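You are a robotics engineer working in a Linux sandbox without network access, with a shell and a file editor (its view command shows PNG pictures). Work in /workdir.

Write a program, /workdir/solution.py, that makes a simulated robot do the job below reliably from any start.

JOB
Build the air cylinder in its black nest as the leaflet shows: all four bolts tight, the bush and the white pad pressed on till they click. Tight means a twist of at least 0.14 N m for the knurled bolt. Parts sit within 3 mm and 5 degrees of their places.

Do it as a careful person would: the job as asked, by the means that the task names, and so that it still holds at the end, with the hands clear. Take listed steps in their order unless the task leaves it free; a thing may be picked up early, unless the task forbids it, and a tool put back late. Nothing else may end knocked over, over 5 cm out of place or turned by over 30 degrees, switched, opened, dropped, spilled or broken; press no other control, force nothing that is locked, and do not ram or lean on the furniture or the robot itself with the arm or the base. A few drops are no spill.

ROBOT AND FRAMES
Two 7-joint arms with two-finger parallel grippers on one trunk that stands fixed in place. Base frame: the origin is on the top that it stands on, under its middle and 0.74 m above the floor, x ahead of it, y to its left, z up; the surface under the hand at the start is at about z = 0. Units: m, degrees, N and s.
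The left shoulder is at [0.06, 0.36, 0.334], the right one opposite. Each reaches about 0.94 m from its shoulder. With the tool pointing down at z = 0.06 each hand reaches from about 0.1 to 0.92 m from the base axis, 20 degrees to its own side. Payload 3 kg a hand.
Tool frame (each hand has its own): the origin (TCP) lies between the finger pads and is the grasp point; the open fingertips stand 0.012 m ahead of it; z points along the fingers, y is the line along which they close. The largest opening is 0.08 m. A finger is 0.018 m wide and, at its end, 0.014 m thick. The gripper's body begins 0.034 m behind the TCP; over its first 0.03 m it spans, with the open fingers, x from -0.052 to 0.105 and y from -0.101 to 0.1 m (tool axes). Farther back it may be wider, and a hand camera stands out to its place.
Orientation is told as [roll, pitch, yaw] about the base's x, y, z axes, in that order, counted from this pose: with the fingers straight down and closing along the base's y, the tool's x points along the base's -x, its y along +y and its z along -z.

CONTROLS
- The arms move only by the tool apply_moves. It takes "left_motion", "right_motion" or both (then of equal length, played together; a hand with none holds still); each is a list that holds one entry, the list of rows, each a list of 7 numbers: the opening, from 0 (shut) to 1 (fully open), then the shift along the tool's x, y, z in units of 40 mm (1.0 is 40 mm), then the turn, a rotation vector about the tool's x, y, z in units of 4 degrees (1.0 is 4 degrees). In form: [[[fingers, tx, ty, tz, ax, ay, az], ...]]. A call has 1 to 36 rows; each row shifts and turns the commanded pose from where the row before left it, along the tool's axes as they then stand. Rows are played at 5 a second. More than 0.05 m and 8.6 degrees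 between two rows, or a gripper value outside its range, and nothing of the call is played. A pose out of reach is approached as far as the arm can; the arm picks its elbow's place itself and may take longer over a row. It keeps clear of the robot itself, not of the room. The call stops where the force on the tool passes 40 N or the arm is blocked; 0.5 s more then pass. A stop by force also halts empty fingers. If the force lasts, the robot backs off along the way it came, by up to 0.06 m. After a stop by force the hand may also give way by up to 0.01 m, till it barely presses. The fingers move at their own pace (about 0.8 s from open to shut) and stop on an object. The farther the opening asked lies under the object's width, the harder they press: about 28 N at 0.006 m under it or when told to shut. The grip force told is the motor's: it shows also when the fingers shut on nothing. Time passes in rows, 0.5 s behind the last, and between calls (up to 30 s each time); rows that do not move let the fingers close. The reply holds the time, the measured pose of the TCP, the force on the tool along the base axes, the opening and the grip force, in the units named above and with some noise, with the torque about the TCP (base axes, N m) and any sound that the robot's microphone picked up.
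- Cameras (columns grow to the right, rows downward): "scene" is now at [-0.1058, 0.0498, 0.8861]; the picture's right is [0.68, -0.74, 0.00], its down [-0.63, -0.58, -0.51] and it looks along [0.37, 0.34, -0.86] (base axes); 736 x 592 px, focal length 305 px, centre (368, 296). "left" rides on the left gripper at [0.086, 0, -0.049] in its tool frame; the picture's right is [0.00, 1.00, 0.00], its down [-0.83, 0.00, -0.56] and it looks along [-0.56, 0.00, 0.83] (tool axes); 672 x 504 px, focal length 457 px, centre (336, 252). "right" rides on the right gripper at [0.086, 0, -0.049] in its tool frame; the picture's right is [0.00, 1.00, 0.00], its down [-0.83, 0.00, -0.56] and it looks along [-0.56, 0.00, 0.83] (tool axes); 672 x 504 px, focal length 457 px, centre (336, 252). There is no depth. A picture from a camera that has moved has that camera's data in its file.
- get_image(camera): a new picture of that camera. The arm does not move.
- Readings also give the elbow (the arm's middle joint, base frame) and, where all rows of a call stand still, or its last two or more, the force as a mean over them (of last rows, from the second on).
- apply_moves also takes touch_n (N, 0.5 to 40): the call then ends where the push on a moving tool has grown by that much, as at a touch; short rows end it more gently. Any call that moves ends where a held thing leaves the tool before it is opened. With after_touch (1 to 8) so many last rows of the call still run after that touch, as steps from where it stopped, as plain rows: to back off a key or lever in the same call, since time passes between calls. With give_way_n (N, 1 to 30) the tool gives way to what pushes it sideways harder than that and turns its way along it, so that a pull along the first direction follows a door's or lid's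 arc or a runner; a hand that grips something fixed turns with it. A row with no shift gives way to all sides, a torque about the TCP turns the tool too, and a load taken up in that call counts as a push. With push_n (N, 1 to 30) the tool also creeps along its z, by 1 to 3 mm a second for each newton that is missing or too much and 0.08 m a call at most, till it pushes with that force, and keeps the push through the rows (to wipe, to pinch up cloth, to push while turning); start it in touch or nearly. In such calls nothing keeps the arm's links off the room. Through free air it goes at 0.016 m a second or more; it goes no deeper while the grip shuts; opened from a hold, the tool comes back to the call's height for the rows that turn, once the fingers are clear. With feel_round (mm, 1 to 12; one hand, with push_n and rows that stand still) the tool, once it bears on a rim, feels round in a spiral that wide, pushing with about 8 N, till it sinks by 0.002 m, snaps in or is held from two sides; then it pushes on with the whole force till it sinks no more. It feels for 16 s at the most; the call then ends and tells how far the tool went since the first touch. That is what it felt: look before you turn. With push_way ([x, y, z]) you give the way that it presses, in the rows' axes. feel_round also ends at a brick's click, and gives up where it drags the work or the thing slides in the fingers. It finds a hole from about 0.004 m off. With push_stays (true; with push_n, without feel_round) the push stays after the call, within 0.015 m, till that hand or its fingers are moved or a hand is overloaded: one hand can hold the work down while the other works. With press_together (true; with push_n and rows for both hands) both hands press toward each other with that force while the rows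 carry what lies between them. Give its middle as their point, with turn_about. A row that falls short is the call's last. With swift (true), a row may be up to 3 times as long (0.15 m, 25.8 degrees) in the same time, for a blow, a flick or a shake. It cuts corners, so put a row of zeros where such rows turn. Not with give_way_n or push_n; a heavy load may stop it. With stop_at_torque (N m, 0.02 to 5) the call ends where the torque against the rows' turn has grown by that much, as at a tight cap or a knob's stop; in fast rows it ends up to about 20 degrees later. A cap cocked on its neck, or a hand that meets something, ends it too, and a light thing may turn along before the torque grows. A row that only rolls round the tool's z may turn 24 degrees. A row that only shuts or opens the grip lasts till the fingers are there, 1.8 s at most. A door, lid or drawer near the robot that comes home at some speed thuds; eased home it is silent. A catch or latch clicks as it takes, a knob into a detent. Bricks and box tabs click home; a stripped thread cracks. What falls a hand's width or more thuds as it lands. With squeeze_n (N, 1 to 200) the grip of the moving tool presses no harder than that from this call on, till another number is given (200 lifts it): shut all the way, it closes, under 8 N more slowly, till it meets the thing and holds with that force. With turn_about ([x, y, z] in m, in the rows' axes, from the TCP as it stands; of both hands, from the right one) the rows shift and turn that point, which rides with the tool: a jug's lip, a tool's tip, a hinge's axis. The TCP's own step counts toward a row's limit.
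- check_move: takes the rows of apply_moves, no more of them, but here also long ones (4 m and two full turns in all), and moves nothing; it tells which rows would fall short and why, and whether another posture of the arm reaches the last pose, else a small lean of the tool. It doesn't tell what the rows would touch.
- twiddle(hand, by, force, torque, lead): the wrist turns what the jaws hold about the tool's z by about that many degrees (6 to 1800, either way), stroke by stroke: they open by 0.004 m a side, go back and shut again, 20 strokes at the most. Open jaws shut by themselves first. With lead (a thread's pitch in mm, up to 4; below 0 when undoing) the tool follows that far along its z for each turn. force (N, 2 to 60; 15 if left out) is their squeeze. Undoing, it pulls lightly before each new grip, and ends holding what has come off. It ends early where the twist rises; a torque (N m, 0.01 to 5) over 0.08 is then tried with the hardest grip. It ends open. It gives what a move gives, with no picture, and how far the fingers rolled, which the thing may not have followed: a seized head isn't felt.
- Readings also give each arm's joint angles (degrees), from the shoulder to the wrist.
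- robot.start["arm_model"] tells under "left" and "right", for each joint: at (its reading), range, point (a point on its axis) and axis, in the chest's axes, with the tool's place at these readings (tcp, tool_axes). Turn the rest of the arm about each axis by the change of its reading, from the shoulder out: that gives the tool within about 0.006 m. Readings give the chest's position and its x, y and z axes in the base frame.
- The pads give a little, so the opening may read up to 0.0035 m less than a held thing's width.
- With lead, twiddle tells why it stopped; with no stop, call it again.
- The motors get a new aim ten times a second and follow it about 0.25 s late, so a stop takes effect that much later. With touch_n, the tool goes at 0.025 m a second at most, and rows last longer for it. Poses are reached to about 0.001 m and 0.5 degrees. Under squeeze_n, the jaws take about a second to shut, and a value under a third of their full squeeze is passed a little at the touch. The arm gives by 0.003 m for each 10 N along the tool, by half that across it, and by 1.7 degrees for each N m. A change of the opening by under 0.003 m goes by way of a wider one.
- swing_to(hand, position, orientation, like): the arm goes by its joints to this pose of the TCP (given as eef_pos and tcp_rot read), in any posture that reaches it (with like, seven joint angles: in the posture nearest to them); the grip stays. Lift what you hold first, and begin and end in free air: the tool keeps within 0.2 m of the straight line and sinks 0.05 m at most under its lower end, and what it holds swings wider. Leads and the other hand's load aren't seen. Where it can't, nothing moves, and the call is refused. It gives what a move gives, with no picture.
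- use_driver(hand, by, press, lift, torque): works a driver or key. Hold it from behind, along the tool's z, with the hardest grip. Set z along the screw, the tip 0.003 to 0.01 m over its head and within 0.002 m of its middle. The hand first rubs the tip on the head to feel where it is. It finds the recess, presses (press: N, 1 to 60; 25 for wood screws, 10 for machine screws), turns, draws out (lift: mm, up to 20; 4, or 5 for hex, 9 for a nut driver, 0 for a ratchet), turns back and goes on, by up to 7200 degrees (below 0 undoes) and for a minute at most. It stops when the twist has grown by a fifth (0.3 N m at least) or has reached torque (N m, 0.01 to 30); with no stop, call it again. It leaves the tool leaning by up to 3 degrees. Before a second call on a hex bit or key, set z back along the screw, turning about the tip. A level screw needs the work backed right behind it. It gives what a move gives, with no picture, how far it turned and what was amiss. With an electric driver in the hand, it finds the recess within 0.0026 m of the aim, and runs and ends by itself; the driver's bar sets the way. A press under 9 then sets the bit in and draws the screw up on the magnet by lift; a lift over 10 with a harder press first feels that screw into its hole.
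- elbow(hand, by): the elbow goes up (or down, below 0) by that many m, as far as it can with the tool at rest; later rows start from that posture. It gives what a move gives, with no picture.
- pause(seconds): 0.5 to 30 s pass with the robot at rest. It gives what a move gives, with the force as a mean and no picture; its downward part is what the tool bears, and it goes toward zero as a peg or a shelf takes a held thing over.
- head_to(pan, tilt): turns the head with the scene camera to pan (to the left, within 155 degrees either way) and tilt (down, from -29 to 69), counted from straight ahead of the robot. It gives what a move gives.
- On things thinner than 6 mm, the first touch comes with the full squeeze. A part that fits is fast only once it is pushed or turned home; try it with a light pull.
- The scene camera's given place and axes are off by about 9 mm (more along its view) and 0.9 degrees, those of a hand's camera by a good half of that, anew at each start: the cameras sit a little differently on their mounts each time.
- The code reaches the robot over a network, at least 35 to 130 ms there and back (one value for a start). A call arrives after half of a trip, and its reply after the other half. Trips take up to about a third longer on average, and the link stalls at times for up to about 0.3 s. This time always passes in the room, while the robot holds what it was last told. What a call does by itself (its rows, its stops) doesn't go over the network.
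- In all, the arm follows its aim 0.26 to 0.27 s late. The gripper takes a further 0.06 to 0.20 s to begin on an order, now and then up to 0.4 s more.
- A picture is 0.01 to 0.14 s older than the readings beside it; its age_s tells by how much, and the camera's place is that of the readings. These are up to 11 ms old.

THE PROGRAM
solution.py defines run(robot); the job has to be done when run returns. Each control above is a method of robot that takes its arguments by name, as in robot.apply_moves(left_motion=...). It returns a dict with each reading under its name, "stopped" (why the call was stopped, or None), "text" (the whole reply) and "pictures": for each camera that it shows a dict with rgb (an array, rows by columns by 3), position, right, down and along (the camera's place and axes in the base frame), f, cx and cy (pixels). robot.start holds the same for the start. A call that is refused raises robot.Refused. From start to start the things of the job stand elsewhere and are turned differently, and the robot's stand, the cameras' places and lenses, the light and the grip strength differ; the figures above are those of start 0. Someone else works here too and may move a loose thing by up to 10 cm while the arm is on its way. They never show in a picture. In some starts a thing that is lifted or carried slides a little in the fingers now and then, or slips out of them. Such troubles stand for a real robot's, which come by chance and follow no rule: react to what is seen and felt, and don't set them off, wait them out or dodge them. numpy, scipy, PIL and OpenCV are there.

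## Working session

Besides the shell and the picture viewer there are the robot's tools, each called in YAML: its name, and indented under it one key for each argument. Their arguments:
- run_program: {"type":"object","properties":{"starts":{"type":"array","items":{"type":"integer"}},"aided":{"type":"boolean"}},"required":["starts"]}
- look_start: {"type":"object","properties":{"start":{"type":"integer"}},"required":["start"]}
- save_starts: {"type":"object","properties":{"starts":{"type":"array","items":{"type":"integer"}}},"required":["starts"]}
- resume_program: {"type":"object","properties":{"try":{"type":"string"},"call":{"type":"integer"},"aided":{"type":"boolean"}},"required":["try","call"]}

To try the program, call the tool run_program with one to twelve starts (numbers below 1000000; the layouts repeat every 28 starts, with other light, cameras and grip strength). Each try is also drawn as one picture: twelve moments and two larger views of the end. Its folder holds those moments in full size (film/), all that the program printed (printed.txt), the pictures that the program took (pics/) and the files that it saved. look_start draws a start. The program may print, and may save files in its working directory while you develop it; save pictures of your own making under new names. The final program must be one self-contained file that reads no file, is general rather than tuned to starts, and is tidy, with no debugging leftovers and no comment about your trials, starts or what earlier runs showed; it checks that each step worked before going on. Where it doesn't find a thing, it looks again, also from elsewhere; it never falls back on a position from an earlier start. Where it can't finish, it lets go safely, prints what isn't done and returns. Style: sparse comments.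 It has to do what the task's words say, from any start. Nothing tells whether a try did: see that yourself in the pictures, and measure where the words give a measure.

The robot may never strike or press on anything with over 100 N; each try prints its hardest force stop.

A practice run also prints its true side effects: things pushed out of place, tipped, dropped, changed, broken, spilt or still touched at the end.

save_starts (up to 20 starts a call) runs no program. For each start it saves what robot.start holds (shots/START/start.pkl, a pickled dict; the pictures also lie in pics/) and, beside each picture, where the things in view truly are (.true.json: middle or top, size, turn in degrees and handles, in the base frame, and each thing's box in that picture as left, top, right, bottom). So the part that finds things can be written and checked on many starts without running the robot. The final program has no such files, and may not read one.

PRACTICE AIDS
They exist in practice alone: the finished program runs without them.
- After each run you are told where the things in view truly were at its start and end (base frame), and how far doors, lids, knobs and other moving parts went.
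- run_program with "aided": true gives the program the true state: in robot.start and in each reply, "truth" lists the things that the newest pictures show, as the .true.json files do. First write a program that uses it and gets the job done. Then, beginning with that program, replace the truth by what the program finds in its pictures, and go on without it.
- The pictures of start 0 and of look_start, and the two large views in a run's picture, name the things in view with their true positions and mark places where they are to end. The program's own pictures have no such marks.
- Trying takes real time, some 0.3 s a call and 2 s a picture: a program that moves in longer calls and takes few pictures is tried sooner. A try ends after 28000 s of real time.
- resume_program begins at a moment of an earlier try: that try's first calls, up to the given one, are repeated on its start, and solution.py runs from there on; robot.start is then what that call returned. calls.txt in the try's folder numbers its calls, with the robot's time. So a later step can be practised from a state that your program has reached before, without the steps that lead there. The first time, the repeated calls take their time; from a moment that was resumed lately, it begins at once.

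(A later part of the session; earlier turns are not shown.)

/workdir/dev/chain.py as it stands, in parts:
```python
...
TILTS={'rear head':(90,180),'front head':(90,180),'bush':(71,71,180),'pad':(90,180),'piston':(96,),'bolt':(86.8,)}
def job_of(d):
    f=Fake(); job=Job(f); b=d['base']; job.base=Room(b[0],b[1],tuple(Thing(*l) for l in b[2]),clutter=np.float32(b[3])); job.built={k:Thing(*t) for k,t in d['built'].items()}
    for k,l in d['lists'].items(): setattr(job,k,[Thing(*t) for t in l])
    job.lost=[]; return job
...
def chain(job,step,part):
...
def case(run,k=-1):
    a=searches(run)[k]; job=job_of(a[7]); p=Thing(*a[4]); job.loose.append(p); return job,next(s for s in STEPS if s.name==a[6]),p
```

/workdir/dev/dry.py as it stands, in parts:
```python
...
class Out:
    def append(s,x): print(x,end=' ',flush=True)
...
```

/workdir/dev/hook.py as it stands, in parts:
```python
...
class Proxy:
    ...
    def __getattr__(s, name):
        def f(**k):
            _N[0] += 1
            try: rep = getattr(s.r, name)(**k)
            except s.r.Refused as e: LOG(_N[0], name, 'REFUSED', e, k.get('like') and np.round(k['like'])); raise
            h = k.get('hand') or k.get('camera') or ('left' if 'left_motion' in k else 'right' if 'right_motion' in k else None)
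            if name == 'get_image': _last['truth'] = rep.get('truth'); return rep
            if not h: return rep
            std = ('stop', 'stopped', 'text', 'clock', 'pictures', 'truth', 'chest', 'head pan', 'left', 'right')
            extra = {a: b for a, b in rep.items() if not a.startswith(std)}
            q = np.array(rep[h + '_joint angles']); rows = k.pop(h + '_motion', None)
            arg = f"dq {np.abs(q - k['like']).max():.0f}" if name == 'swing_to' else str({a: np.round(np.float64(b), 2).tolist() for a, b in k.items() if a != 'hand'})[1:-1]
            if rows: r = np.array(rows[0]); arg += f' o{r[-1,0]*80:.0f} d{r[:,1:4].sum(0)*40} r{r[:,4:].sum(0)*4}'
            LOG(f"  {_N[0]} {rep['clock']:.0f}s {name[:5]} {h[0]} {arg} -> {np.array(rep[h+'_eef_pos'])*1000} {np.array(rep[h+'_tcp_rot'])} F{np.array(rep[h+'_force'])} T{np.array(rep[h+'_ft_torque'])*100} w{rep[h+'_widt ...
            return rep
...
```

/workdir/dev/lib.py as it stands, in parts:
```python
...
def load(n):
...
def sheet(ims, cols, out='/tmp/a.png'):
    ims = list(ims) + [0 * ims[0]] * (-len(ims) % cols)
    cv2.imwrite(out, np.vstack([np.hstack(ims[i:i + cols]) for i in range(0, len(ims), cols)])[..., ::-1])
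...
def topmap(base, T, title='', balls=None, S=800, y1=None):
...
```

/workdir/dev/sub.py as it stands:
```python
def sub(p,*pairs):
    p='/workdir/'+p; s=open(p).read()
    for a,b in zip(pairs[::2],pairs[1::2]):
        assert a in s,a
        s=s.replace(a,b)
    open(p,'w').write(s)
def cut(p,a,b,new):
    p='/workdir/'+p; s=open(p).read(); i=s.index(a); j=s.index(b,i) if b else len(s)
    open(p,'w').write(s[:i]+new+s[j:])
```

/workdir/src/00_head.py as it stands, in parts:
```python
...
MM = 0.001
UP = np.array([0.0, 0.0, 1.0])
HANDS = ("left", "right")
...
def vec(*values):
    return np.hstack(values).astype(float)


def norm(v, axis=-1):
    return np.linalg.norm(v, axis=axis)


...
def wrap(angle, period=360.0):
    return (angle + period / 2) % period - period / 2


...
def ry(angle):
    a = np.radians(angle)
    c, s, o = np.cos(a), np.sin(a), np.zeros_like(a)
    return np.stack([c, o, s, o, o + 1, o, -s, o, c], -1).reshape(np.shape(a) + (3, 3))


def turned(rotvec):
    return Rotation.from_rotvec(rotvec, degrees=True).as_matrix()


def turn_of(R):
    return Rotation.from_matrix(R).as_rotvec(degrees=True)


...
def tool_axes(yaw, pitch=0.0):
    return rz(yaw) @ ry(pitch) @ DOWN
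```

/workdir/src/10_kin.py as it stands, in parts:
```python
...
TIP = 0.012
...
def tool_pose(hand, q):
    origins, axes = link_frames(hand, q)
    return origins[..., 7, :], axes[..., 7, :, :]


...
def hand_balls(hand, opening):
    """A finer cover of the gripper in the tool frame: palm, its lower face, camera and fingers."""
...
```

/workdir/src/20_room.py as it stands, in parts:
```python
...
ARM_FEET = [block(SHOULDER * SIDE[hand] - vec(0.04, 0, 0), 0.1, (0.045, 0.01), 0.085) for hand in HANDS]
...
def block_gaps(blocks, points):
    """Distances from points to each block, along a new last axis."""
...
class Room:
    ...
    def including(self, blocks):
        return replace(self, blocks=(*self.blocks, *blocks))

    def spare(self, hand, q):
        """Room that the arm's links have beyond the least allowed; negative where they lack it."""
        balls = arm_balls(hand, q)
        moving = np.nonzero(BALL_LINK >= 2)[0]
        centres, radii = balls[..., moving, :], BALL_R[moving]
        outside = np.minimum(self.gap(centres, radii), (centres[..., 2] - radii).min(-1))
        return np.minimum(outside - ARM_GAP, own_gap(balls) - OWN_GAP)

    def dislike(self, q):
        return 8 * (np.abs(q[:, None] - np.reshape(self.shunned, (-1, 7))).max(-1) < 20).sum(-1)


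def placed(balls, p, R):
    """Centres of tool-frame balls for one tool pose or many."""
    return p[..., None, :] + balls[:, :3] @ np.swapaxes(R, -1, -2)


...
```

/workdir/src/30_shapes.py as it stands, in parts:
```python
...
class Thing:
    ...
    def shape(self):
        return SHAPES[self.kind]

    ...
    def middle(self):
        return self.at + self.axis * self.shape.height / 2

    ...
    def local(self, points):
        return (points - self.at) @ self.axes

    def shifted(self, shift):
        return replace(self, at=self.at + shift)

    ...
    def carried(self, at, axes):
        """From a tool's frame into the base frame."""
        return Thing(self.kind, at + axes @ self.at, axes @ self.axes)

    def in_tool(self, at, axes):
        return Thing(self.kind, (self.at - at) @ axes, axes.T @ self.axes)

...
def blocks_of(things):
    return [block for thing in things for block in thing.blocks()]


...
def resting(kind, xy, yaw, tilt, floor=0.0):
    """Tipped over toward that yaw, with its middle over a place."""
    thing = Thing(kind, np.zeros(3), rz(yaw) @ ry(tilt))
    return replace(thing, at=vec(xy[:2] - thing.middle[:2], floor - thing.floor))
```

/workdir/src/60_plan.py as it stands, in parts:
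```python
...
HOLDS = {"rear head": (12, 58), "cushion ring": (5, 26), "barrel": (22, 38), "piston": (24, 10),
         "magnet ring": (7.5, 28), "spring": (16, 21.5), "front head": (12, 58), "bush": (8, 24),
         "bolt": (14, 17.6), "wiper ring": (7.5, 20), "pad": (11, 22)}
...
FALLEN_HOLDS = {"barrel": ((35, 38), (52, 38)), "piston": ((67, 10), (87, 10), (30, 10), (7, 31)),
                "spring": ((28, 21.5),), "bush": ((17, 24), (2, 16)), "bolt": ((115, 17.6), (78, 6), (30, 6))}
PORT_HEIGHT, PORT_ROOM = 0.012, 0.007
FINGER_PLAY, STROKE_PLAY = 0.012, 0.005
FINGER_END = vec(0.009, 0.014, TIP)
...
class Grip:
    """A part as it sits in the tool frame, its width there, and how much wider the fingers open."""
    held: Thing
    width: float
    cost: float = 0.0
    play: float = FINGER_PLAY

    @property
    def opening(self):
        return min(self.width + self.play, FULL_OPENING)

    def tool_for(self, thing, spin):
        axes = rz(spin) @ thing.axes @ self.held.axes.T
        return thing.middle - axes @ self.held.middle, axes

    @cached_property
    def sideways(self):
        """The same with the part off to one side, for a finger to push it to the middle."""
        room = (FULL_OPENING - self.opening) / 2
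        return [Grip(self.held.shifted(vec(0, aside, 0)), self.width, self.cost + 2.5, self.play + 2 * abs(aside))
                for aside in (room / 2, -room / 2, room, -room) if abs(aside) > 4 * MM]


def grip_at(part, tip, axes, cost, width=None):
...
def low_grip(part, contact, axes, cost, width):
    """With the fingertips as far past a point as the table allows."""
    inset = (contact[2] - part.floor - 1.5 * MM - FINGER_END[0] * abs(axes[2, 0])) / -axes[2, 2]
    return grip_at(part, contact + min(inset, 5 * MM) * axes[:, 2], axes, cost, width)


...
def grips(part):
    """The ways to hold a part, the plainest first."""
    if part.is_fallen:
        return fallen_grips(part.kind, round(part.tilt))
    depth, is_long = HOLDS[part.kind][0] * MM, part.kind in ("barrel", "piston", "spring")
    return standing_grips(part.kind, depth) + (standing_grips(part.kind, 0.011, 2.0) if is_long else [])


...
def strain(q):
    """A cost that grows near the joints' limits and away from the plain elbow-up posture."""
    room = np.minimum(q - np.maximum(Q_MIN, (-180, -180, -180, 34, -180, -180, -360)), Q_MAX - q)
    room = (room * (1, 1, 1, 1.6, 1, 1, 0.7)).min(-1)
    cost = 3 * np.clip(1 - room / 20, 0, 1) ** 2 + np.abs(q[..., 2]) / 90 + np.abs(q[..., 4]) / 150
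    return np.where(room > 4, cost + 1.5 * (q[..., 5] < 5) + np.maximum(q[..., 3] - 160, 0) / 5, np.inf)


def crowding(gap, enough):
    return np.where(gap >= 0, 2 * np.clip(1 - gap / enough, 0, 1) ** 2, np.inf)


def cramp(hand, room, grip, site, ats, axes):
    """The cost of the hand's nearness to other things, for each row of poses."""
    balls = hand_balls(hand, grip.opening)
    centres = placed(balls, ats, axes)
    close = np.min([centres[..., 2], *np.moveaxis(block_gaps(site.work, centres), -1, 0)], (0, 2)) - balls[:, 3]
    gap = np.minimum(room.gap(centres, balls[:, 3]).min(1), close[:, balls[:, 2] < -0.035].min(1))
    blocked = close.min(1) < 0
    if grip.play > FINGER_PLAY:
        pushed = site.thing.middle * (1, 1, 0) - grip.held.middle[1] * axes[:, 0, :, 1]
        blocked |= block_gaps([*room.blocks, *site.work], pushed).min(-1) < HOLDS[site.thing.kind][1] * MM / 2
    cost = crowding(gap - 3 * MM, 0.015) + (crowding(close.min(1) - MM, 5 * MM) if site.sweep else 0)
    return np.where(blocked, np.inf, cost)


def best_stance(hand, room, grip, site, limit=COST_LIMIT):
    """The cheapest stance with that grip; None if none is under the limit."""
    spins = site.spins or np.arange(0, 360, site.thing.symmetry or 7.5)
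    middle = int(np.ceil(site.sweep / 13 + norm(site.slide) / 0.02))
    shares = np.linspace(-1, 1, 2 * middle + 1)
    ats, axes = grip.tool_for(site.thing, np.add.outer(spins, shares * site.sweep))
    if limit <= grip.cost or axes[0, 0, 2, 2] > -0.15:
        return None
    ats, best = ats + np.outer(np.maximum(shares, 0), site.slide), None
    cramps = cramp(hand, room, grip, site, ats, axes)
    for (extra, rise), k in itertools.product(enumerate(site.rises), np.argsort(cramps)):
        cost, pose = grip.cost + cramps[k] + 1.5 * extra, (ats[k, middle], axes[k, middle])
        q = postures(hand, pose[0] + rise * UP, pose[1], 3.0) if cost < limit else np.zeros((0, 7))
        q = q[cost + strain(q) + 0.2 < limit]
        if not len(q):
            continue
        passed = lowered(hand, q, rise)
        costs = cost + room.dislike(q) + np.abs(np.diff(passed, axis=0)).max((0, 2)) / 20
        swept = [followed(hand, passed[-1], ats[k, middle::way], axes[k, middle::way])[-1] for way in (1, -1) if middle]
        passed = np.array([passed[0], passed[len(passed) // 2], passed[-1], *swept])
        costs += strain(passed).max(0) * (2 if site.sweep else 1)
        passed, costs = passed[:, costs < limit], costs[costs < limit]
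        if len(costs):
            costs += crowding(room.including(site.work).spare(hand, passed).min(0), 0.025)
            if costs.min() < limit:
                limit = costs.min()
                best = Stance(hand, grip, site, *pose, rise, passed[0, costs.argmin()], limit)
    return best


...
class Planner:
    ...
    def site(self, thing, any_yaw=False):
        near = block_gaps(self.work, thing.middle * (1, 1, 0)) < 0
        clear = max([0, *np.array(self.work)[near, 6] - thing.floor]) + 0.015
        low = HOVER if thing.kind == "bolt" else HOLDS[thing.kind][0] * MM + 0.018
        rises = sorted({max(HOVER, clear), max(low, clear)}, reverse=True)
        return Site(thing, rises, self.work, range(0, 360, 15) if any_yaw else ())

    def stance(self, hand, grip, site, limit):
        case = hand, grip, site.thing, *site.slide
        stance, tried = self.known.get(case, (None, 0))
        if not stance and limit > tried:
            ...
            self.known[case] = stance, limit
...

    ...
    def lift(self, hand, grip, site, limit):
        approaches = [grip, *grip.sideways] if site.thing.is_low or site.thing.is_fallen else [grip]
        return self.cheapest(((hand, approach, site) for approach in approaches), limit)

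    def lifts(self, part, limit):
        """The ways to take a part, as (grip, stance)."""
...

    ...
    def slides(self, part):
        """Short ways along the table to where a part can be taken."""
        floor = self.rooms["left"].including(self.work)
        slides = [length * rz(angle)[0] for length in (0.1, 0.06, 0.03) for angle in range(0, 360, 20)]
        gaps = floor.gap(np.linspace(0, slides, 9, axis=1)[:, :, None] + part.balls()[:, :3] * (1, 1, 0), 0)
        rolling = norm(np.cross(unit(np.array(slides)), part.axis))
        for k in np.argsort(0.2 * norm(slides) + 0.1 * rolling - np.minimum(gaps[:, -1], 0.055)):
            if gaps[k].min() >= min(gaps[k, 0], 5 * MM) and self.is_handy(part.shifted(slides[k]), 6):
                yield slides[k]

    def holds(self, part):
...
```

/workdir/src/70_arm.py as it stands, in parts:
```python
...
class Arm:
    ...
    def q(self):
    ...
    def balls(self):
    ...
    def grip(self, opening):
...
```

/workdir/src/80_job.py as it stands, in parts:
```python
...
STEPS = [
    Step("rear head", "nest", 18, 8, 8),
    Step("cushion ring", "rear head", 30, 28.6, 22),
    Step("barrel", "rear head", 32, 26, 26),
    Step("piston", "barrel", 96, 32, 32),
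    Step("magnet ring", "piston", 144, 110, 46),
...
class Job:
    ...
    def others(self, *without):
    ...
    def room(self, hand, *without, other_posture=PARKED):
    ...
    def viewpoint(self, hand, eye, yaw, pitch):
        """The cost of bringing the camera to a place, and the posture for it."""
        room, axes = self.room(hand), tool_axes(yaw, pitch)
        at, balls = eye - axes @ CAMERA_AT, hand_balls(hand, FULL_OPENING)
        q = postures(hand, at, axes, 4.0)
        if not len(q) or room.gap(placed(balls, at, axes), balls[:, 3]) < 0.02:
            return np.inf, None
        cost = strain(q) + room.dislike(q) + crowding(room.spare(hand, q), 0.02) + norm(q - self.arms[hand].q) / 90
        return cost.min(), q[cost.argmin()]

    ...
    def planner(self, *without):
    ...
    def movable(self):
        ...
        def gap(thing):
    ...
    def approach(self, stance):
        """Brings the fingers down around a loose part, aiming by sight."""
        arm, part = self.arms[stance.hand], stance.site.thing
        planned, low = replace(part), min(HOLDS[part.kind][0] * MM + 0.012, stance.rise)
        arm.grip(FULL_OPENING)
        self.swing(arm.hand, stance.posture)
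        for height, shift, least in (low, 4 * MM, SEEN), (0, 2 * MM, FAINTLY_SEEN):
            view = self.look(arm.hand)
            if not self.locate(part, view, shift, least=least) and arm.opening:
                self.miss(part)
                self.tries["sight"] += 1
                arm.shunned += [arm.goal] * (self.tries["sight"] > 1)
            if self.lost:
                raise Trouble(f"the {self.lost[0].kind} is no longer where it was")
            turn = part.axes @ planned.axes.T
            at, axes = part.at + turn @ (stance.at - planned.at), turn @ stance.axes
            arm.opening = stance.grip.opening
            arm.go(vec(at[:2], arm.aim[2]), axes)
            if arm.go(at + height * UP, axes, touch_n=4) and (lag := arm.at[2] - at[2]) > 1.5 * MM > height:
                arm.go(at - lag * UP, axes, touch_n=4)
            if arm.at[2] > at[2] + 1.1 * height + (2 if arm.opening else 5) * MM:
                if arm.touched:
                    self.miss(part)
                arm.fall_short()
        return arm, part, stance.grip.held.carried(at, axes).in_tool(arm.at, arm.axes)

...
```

View /tmp/a.png

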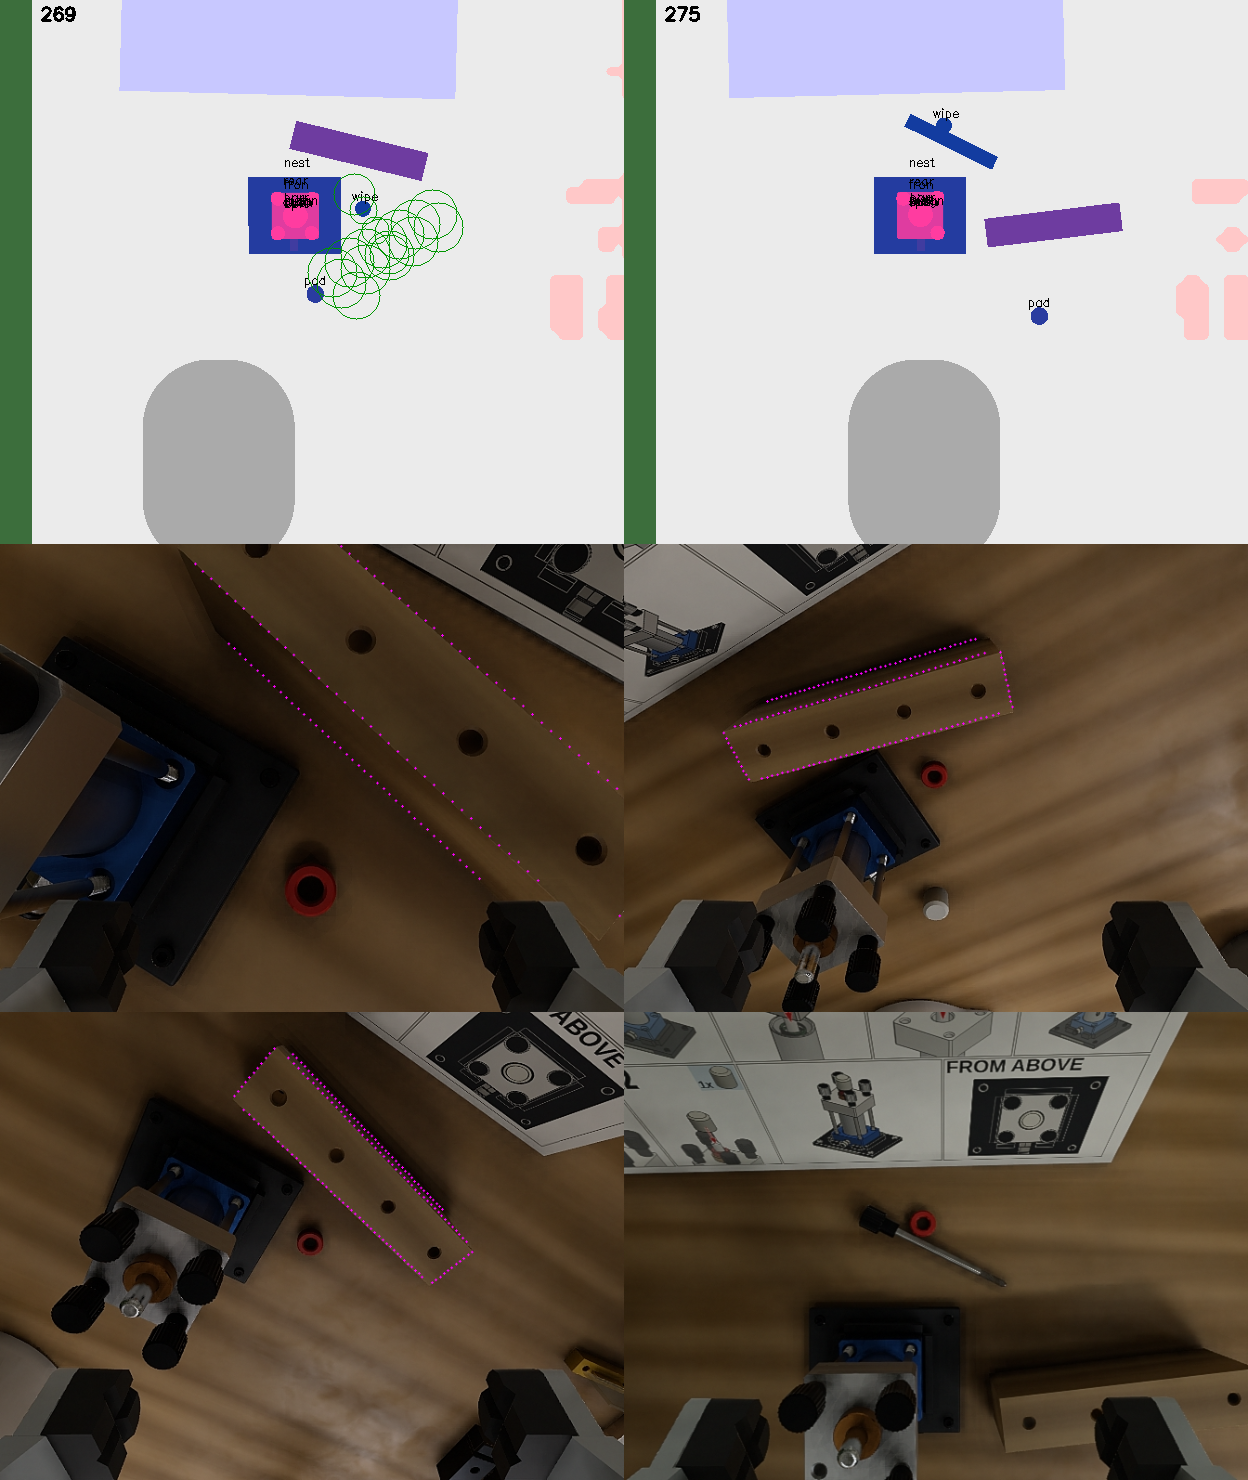

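```bash
cd /workdir && cat > dev/stuck.py <<'E'
exec(open('/workdir/dev/chain.py').read())
def covcase(kind,k,seed,i):
    states=sorted(glob.glob(f'/workdir/runs/02[6-9]_*/state{k}.pkl'))
    rng=np.random.default_rng(seed*1000+i); f=states[rng.integers(len(states))]; job=job_of(pickle.load(open(f,'rb')))
    old=[t for t in job.loose if t.kind==kind][0]; job.loose.remove(old); nest=job.built['nest']; room=job.base.including(ARM_FEET+blocks_of(job.others()))
    while True:
        p=resting(kind,old.at+(nest.at-old.at)*rng.uniform()+rng.normal(0,.07,3),rng.uniform(0,360),rng.choice(TILTS.get(kind,(90,))))
        if room.gap(p.balls()[:,:3],0)>0: break
    job.loose.append(p); return job,STEPS[k],p
CASES=[lambda:case('031_start275'),lambda:case('029_start239')]+[partial(covcase,'bolt',11,s,i) for s,i in ((1,13),(1,16),(1,24),(2,12),(2,13),(2,20))]
E
cat > /tmp/t1.py <<'E'
exec(open('/workdir/dev/stuck.py').read())
ims=[]
for k,c in list(enumerate(CASES))[int(sys.argv[1])::2]:
    job,step,p=c(); t0=time.time(); ways=job.planner(p); H=ways.holds(p); t1=time.time(); S=list(ways.slides(p)); w2=job.planner(p,*job.movable()); H2=w2.holds(p); S2=list(w2.slides(p))
    print(k,'holds',len(H),'pinch',sum(h.grip.opening>0 for h in H),[round(h.cost,1) for h in H[:3]],'slides',len(S),'| without movables',len(H2),len(S2),'lifts',len(list(ways.lifts(p,30))),'t',round(t1-t0),round(time.time()-t1),flush=True)
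    ims.append(topmap(job.base,job.others(),k,S=600)[:400,:460])
sheet(ims,4,f'/tmp/m{sys.argv[1]}.png')
E
export OMP_NUM_THREADS=1; (python /tmp/t1.py 0 & python /tmp/t1.py 1; wait) | sed 's/np.float64//g' | sort; python -c "
import cv2,numpy as np
cv2.imwrite('/tmp/a.png',np.vstack([cv2.imread(f'/tmp/m{k}.png') for k in (0,1)]))"
```

```text
0 holds 4 pinch 0 [(6.9), (8.0), (8.6)] slides 0 | without movables 4 0 lifts 0 t 1 5
1 holds 22 pinch 1 [(2.8), (6.4), (6.5)] slides 0 | without movables 22 0 lifts 0 t 2 6
2 holds 11 pinch 0 [(6.2), (6.4), (6.5)] slides 0 | without movables 11 1 lifts 0 t 2 8
3 holds 60 pinch 2 [(2.9), (3.1), (4.8)] slides 0 | without movables 60 0 lifts 0 t 3 9
4 holds 0 pinch 0 [] slides 23 | without movables 0 23 lifts 12 t 1 4
5 holds 0 pinch 0 [] slides 1 | without movables 0 1 lifts 0 t 1 4
6 holds 30 pinch 0 [(5.8), (6.2), (6.3)] slides 0 | without movables 30 0 lifts 0 t 2 5
7 holds 13 pinch 2 [(4.0), (5.5), (6.0)] slides 3 | without movables 13 3 lifts 0 t 2 3
```

View /tmp/a.png

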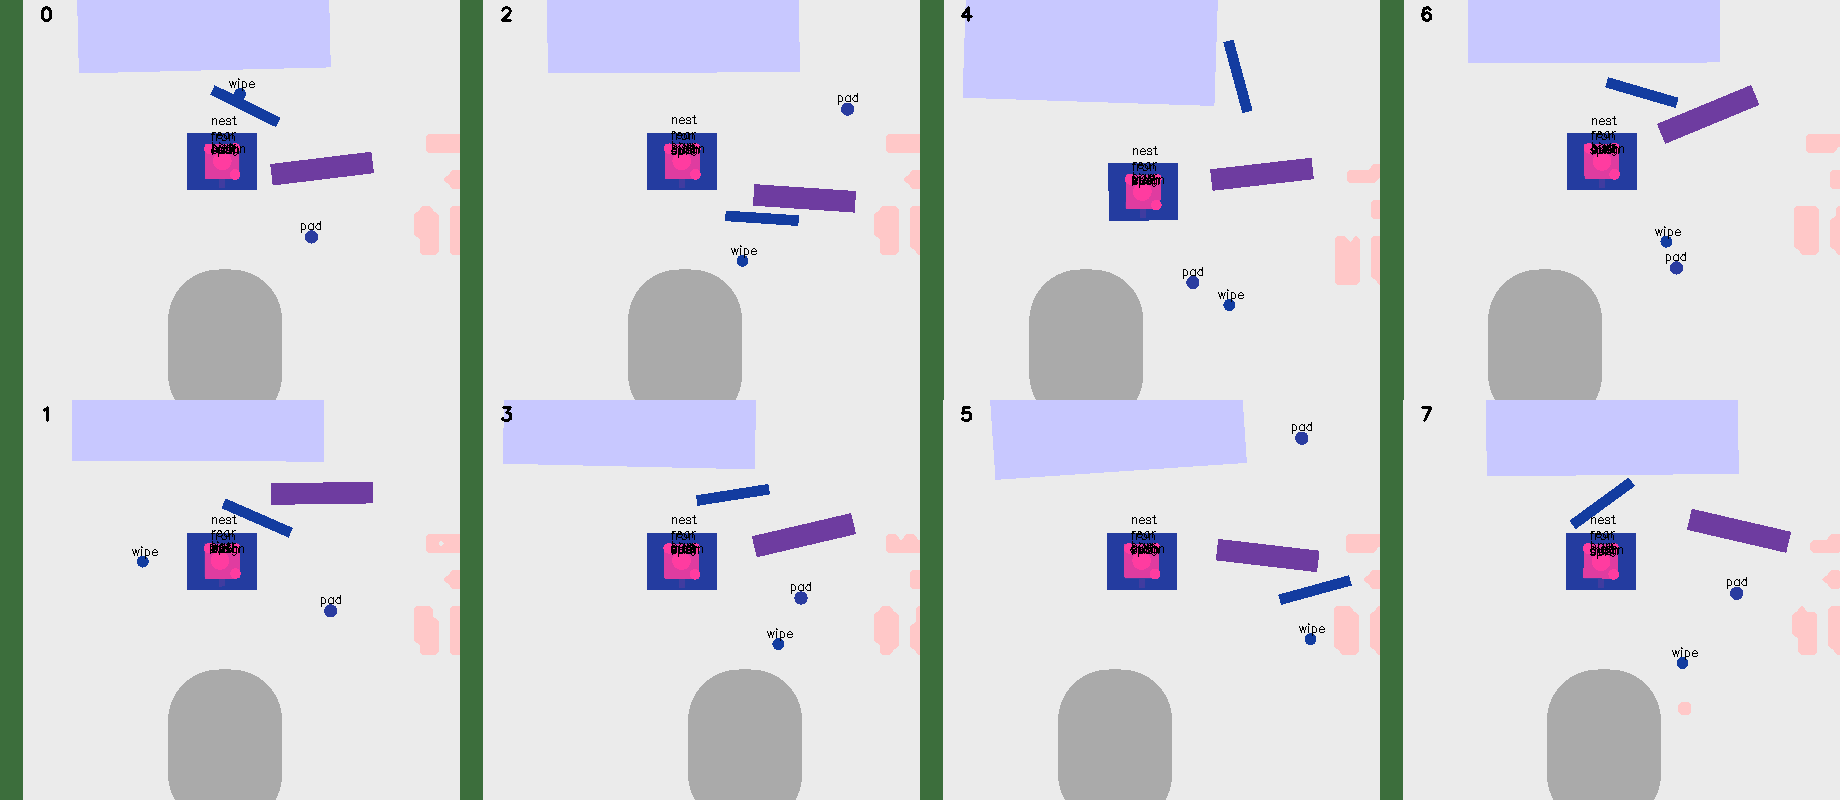

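```bash
cd /workdir && cat > /tmp/e.py <<'E'
exec(open('/workdir/dev/sub.py').read())
sub('src/60_plan.py','''    """A part as it sits in the tool frame, its width there, and how much wider the fingers open."""''',
'''    """A part as it sits in the tool frame, its width there, how much wider the fingers open,
    and where it ends if they push it as they close."""''',
'''    play: float = FINGER_PLAY

''','''    play: float = FINGER_PLAY
    pushed: Thing = None

''',
'''        return [Grip(self.held.shifted(vec(0, aside, 0)), self.width, self.cost + 2.5, self.play + 2 * abs(aside))
                for aside in (room / 2, -room / 2, room, -room) if abs(aside) > 4 * MM]

''','''        return [self.reached_from(self.held.shifted(vec(0, aside, 0)), 2.5, 2 * abs(aside))
                for aside in (room / 2, -room / 2, room, -room) if abs(aside) > 4 * MM]

    @cache
    def skewed(self, tilt):
        """The same with a lying shaft at an angle, for the fingers to turn it into line."""
        up, pivot = self.held.axes @ ry(tilt)[2], self.held.at + self.held.local(TIP * UP)[2] * self.held.axis
        found = [self.reached_from(self.held.shifted(-pivot).carried(pivot, turned(way * angle * up)), 2 + angle / 20,
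                                   0.034 * np.tan(np.radians(angle))) for angle in (15, 30, 45, 58) for way in (1, -1)]
        return [grip for grip in found
                if not grip.held.shape.holds(grip.held.local(hand_balls("left", grip.opening)[:, :3]), -5 * MM).any()]

''',
'''    @cached_property
    def sideways(self):''','''    def reached_from(self, start, cost, play):
        return Grip(start, self.width, self.cost + cost, self.play + play, self.held)

    @cached_property
    def sideways(self):''',
'''    if grip.play > FINGER_PLAY:
        pushed = site.thing.middle * (1, 1, 0) - grip.held.middle[1] * axes[:, 0, :, 1]
        blocked |= block_gaps([*room.blocks, *site.work], pushed).min(-1) < HOLDS[site.thing.kind][1] * MM / 2
''','''    if grip.pushed:
        pushed = placed(grip.pushed.balls(), ats[:, 0], axes[:, 0])
        blocked |= room.including(site.work).gap(pushed * (1, 1, 0), 0) < 0
''',
'''        approaches = [grip, *grip.sideways] if site.thing.is_low or site.thing.is_fallen else [grip]
''','''        part = site.thing
        approaches = [grip, *grip.sideways] if part.is_low or part.is_fallen else [grip]
        if grip.width <= 0.01 and abs(part.tilt - 90) < 10:
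            approaches += grip.skewed(round(part.tilt))
''',
'"bolt": ((115, 17.6), (78, 6), (30, 6))','"bolt": ((115, 17.6), (78, 6), (54, 6), (25, 6))',
'costs = cost + room.dislike(q) +','costs = cost + room.dislike(hand, q) +')
sub('src/20_room.py','''    def dislike(self, q):
        return 8 * (np.abs(q[:, None] - np.reshape(self.shunned, (-1, 7))).max(-1) < 20).sum(-1)
''','''    def dislike(self, hand, q):
        """A cost for postures of one tool pose: for each like a shunned one, and less where only the pose is."""
        cost = 0
        for shunned in self.shunned:
            ats, axes = tool_pose(hand, [q[0], shunned])
            is_alike = norm((ats[0] - ats[1])[:2]) < 0.02 and norm(turn_of(axes[0] @ axes[1].T)) < 10
            cost += 6 * (np.abs(q - shunned).max(-1) < 20) + 2 * is_alike
        return cost
''')
sub('src/80_job.py','''        cost = strain(q) + room.dislike(q) + crowding(room.spare(hand, q), 0.02) + norm(q - self.arms[hand].q) / 90
''','''        cost = strain(q) + room.dislike(hand, q) + crowding(room.spare(hand, q), 0.02)
        cost += norm(q - self.arms[hand].q) / 90
''','stance.grip.held.carried(at, axes).in_tool(arm.at, arm.axes)','(stance.grip.pushed or stance.grip.held).carried(at, axes).in_tool(arm.at, arm.axes)')
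E
python /tmp/e.py && dev/mk.sh 99 && awk 'length>120' src/*.py; cat > /tmp/t1.py <<'E'
exec(open('/workdir/dev/stuck.py').read())
for k,c in list(enumerate(CASES))[int(sys.argv[1])::2]:
    print(k,end=' '); chain(*c())
E
export OMP_NUM_THREADS=1; (python /tmp/t1.py 0 > /tmp/o0.txt 2>&1 & python /tmp/t1.py 1 > /tmp/o1.txt 2>&1; wait); cat /tmp/o0.txt /tmp/o1.txt
```

```text
0 NONE cpu 24
2 NONE cpu 28
4 [bolt lA 6>6 t87 c4/9] [bolt l 42>-45 t0 c2/2] OK cpu 36
6 [bolt rEA 6>6 t87 c6/1] [bolt l 6>-81 t0 c1/3] OK cpu 42
1 NONE cpu 26
3 NONE cpu 29
5 NONE cpu 22
7 NONE cpu 20
```

```bash
cd /workdir && cat > /tmp/t2.py <<'E'
exec(open('/workdir/dev/stuck.py').read())
for k in map(int,sys.argv[1:]):
    job,step,p=CASES[k](); ways=job.planner(p); site=ways.site(p); C=Counter(); best={}
    for g in grips(p):
        if g.width>.01: continue
        for s in g.skewed(87):
            along=round(g.held.local(TIP*UP)[2]*1000/6)*6; ang=round((s.cost-g.cost-2)*20); C['all',along,ang]+=1
            for h in HANDS:
                st=best_stance(h,ways.rooms[h],replace(s,pushed=None),site)
                if st:
                    gap=ways.rooms[h].including(site.work).gap(placed(s.pushed.balls(),st.at,st.axes)*(1,1,0),0)
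                    best[along,ang]=min(best.get((along,ang),(99,0)),(round(st.cost),round(gap*1000)))
    print(k,(p.at*1000).round(),round(p.yaw),best)
print(sorted((k[1:],v) for k,v in C.items()))
E
export OMP_NUM_THREADS=1; (python /tmp/t2.py 0 2 7 > /tmp/o0.txt 2>&1 & python /tmp/t2.py 1 3 5 > /tmp/o1.txt 2>&1; wait); head -3 /tmp/o0.txt; cat /tmp/o1.txt
```

```text
0 [395. 272.   3.] 64 {(54, 45): (5, -4), (24, 58): (5, -17), (24, 45): (5, -15)}
2 [231. 171.   3.] 86 {}
7 [391. 412.   3.] -54 {}
1 [378. 251.   3.] 66 {}
3 [431. 441.   3.] -81 {(78, 45): (6, -4)}
5 [266.  86.   3.] -75 {}
[((18, 15), 4), ((18, 30), 4), ((18, 45), 4), ((18, 58), 4), ((24, 15), 60), ((24, 30), 60), ((24, 45), 60), ((24, 58), 60), ((30, 15), 6), ((30, 30), 12), ((30, 45), 8), ((30, 58), 12), ((48, 15), 4), ((48, 30), 4), ((48, 45), 4), ((48, 58), 4), ((54, 15), 62), ((54, 30), 68), ((54, 45), 68), ((54, 58), 60), ((60, 15), 2), ((60, 45), 4), ((78, 15), 68), ((78, 30), 68), ((78, 45), 56), ((78, 58), 44)]
```

```bash
cd /workdir && cat > /tmp/e.py <<'E'
exec(open('/workdir/dev/sub.py').read())
sub('src/60_plan.py','''    blocked = close.min(1) < 0
    if grip.pushed:
        pushed = placed(grip.pushed.balls(), ats[:, 0], axes[:, 0])
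        blocked |= room.including(site.work).gap(pushed * (1, 1, 0), 0) < 0
    cost = crowding(gap - 3 * MM, 0.015) + (crowding(close.min(1) - MM, 5 * MM) if site.sweep else 0)
    return np.where(blocked, np.inf, cost)
''','''    cost = crowding(gap - 3 * MM, 0.015) + (crowding(close.min(1) - MM, 5 * MM) if site.sweep else 0)
    if grip.pushed and np.isfinite(cost).any():
        pushed = placed(grip.pushed.balls(), ats[:, 0], axes[:, 0]) * (1, 1, 0)
        cost += crowding(room.including(site.work).gap(pushed, 0) + SHAFT_SLACK * grip.is_thin, SHAFT_SLACK)
    return np.where(close.min(1) < 0, np.inf, cost)
''','FINGER_PLAY, STROKE_PLAY = 0.012, 0.005','FINGER_PLAY, STROKE_PLAY, SHAFT_SLACK = 0.012, 0.005, 0.008',
'if grip.width <= 0.01 and abs','if grip.is_thin and abs',
'''    def tool_for(self, thing, spin):''','''    @property
    def is_thin(self):
        return self.width <= 0.01

    def tool_for(self, thing, spin):''',
'for angle in (15, 30, 45, 58) for way in (1, -1)]','for angle in range(12, 61, 8) for way in (1, -1)]')
E
python /tmp/e.py; cat > /tmp/t2.py <<'E'
exec(open('/workdir/dev/stuck.py').read())
ims=[]
for k in map(int,sys.argv[1:]):
    job,step,p=CASES[k](); ways=job.planner(p); site=replace(ways.site(p),spins=[0]); t0=time.time()
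    print(k,(p.at*1000).round(),round(p.yaw))
    for along in (8,30,54,78,100,115):
        ok={}
        for yaw in range(0,360,10):
            for pitch in range(-54,55,9):
                g=low_grip(p,p.at+along*MM*p.axis,tool_axes(yaw,pitch),0,.012)
                if any(best_stance(h,ways.rooms[h],g,site,12) for h in HANDS): ok.setdefault(round(wrap(yaw-p.yaw,180)),[]).append(pitch)
        print('  ',along,{a:(min(b),max(b)) for a,b in sorted(ok.items())})
E
export OMP_NUM_THREADS=1; (python /tmp/t2.py 0 2 7 > /tmp/o0.txt 2>&1 & python /tmp/t2.py 1 3 5 > /tmp/o1.txt 2>&1; wait); cat /tmp/o0.txt /tmp/o1.txt | tr -d ' ' | cut -c1-200
```

```text
0[395.272.3.]64
8{-84:(0,27),-74:(0,27),-64:(0,27),-54:(9,27),-44:(27,27),86:(27,36)}
30{-74:(9,9),-64:(9,27),-54:(9,27),-44:(18,27),86:(0,0)}
54{-54:(9,9),-44:(9,27),-34:(18,18)}
78{}
100{}
115{}
2[231.171.3.]86
8{-86:(-18,45),-76:(36,45),84:(18,18)}
30{}
54{}
78{74:(9,9)}
100{74:(9,9),84:(9,9)}
115{74:(0,9),84:(9,9)}
7[391.412.3.]-54
8{}
30{}
54{}
78{}
100{74:(-9,-9)}
115{64:(-18,-9),74:(-18,-18)}
1[378.251.3.]66
8{84:(9,9)}
30{74:(9,9)}
54{}
78{}
100{-26:(27,27)}
115{74:(0,0),84:(0,0)}
3[431.441.3.]-81
8{-79:(0,0),-69:(0,0)}
30{-89:(-9,9),-79:(-9,9)}
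54{-89:(0,18),-79:(9,9),-69:(9,9),71:(-9,9),81:(-18,18)}
78{-89:(9,9),-79:(9,9),-69:(9,9),-59:(18,18),-49:(9,18),-39:(18,18),61:(9,9),71:(-9,9),81:(9,9)}
100{-69:(9,9),-59:(9,9),81:(9,9)}
115{-79:(9,9),-59:(9,9),-49:(9,9),71:(-18,9)}
5[266.86.3.]-75
8{-85:(-18,18),-75:(-18,18),-65:(27,27),35:(36,45),45:(27,45),55:(45,45)}
30{-85:(9,9),-75:(18,18),-65:(27,27),35:(45,45)}
54{}
78{}
100{}
115{}
```

```bash
cd /workdir && cat > /tmp/e.py <<'E'
exec(open('/workdir/dev/sub.py').read())
sub('src/60_plan.py','''"spring": ((28, 21.5),), "bush": ((17, 24), (2, 16)), "bolt": ((115, 17.6), (78, 6), (54, 6), (25, 6))}''',
'''"spring": ((28, 21.5),), "bush": ((17, 24), (2, 16)),
                "bolt": ((115, 17.6), (78, 6), (54, 6), (30, 6), (12, 6))}''',
'''                                   0.034 * np.tan(np.radians(angle))) for angle in range(12, 61, 8) for way in (1, -1)]''',
'''                                   0.028 * np.tan(np.radians(angle))) for angle in range(12, 69, 8) for way in (1, -1)]''',
'for length in (0.1, 0.06, 0.03) for angle in range(0, 360, 20)]','for length in (0.16, 0.1, 0.06, 0.03) for angle in range(0, 360, 15)]')
E
python /tmp/e.py; export OMP_NUM_THREADS=1; (python /tmp/t1.py 0 > /tmp/o0.txt 2>&1 & python /tmp/t1.py 1 > /tmp/o1.txt 2>&1; wait); cat /tmp/o0.txt /tmp/o1.txt
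```

```text
0 [bolt lA 18>18 t87 c6/1] [bolt l 24>-63 t0 c1/1] OK cpu 46
2 DRAW [-113. -113.] [bolt l 6>-81 t0 c8/2] OK cpu 44
4 [bolt lA 0>0 t87 c4/8] [bolt l 42>-45 t0 c2/2] OK cpu 42
6 [bolt rEA 6>6 t87 c6/1] [bolt l 6>-81 t0 c1/3] OK cpu 44
1 NONE cpu 30
3 [bolt lA 18>18 t87 c8/0] [bolt l 6>-81 t0 c0/1] OK cpu 36
5 [bolt lEA 30>30 t87 c9/1] [bolt l 18>-69 t0 c1/1] OK cpu 53
7 DRAW [   0. -100.] [bolt r -6>-6 t87 c3/1] [bolt l 24>-63 t0 c2/1] OK cpu 71
```

```bash
cd /workdir && cat dev/mk.sh && ls runs | tail -30 && wc -l src/*.py && dev/mk.sh && awk 'length>120' src/*.py
```

```text
#!/bin/bash
# mk.sh [until] [resume_dir step] ; mk.sh final
cd /workdir
if [ "$1" = final ]; then cat src/*.py > solution.py; else
{ cat src/*.py dev/hook.py; echo "UNTIL = ${1:-99}"; if [ -n "$2" ]; then echo "RESUME = ('$2', $3)"; else echo "RESUME = None"; fi; [ -n "$4" ] && cat $4; } > solution.py; fi
python -m pyflakes solution.py 2>/dev/null | grep -v -E "redefinition|os'"; python -m py_compile solution.py
029_start241
029_start242
029_start244
029_start245
029_start246
029_start249
030_start252
030_start253
030_start254
030_start255
030_start256
030_start257
030_start258
030_start259
030_start260
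030_start261
030_start262
030_start263
031_start264
031_start265
031_start266
031_start267
031_start268
031_start269
031_start270
031_start271
031_start272
031_start273
031_start274
031_start275
    83 src/00_head.py
   118 src/10_kin.py
   145 src/20_room.py
   237 src/30_shapes.py
   295 src/40_view.py
   263 src/50_find.py
   379 src/60_plan.py
   186 src/70_arm.py
   743 src/80_job.py
  2449 total
```

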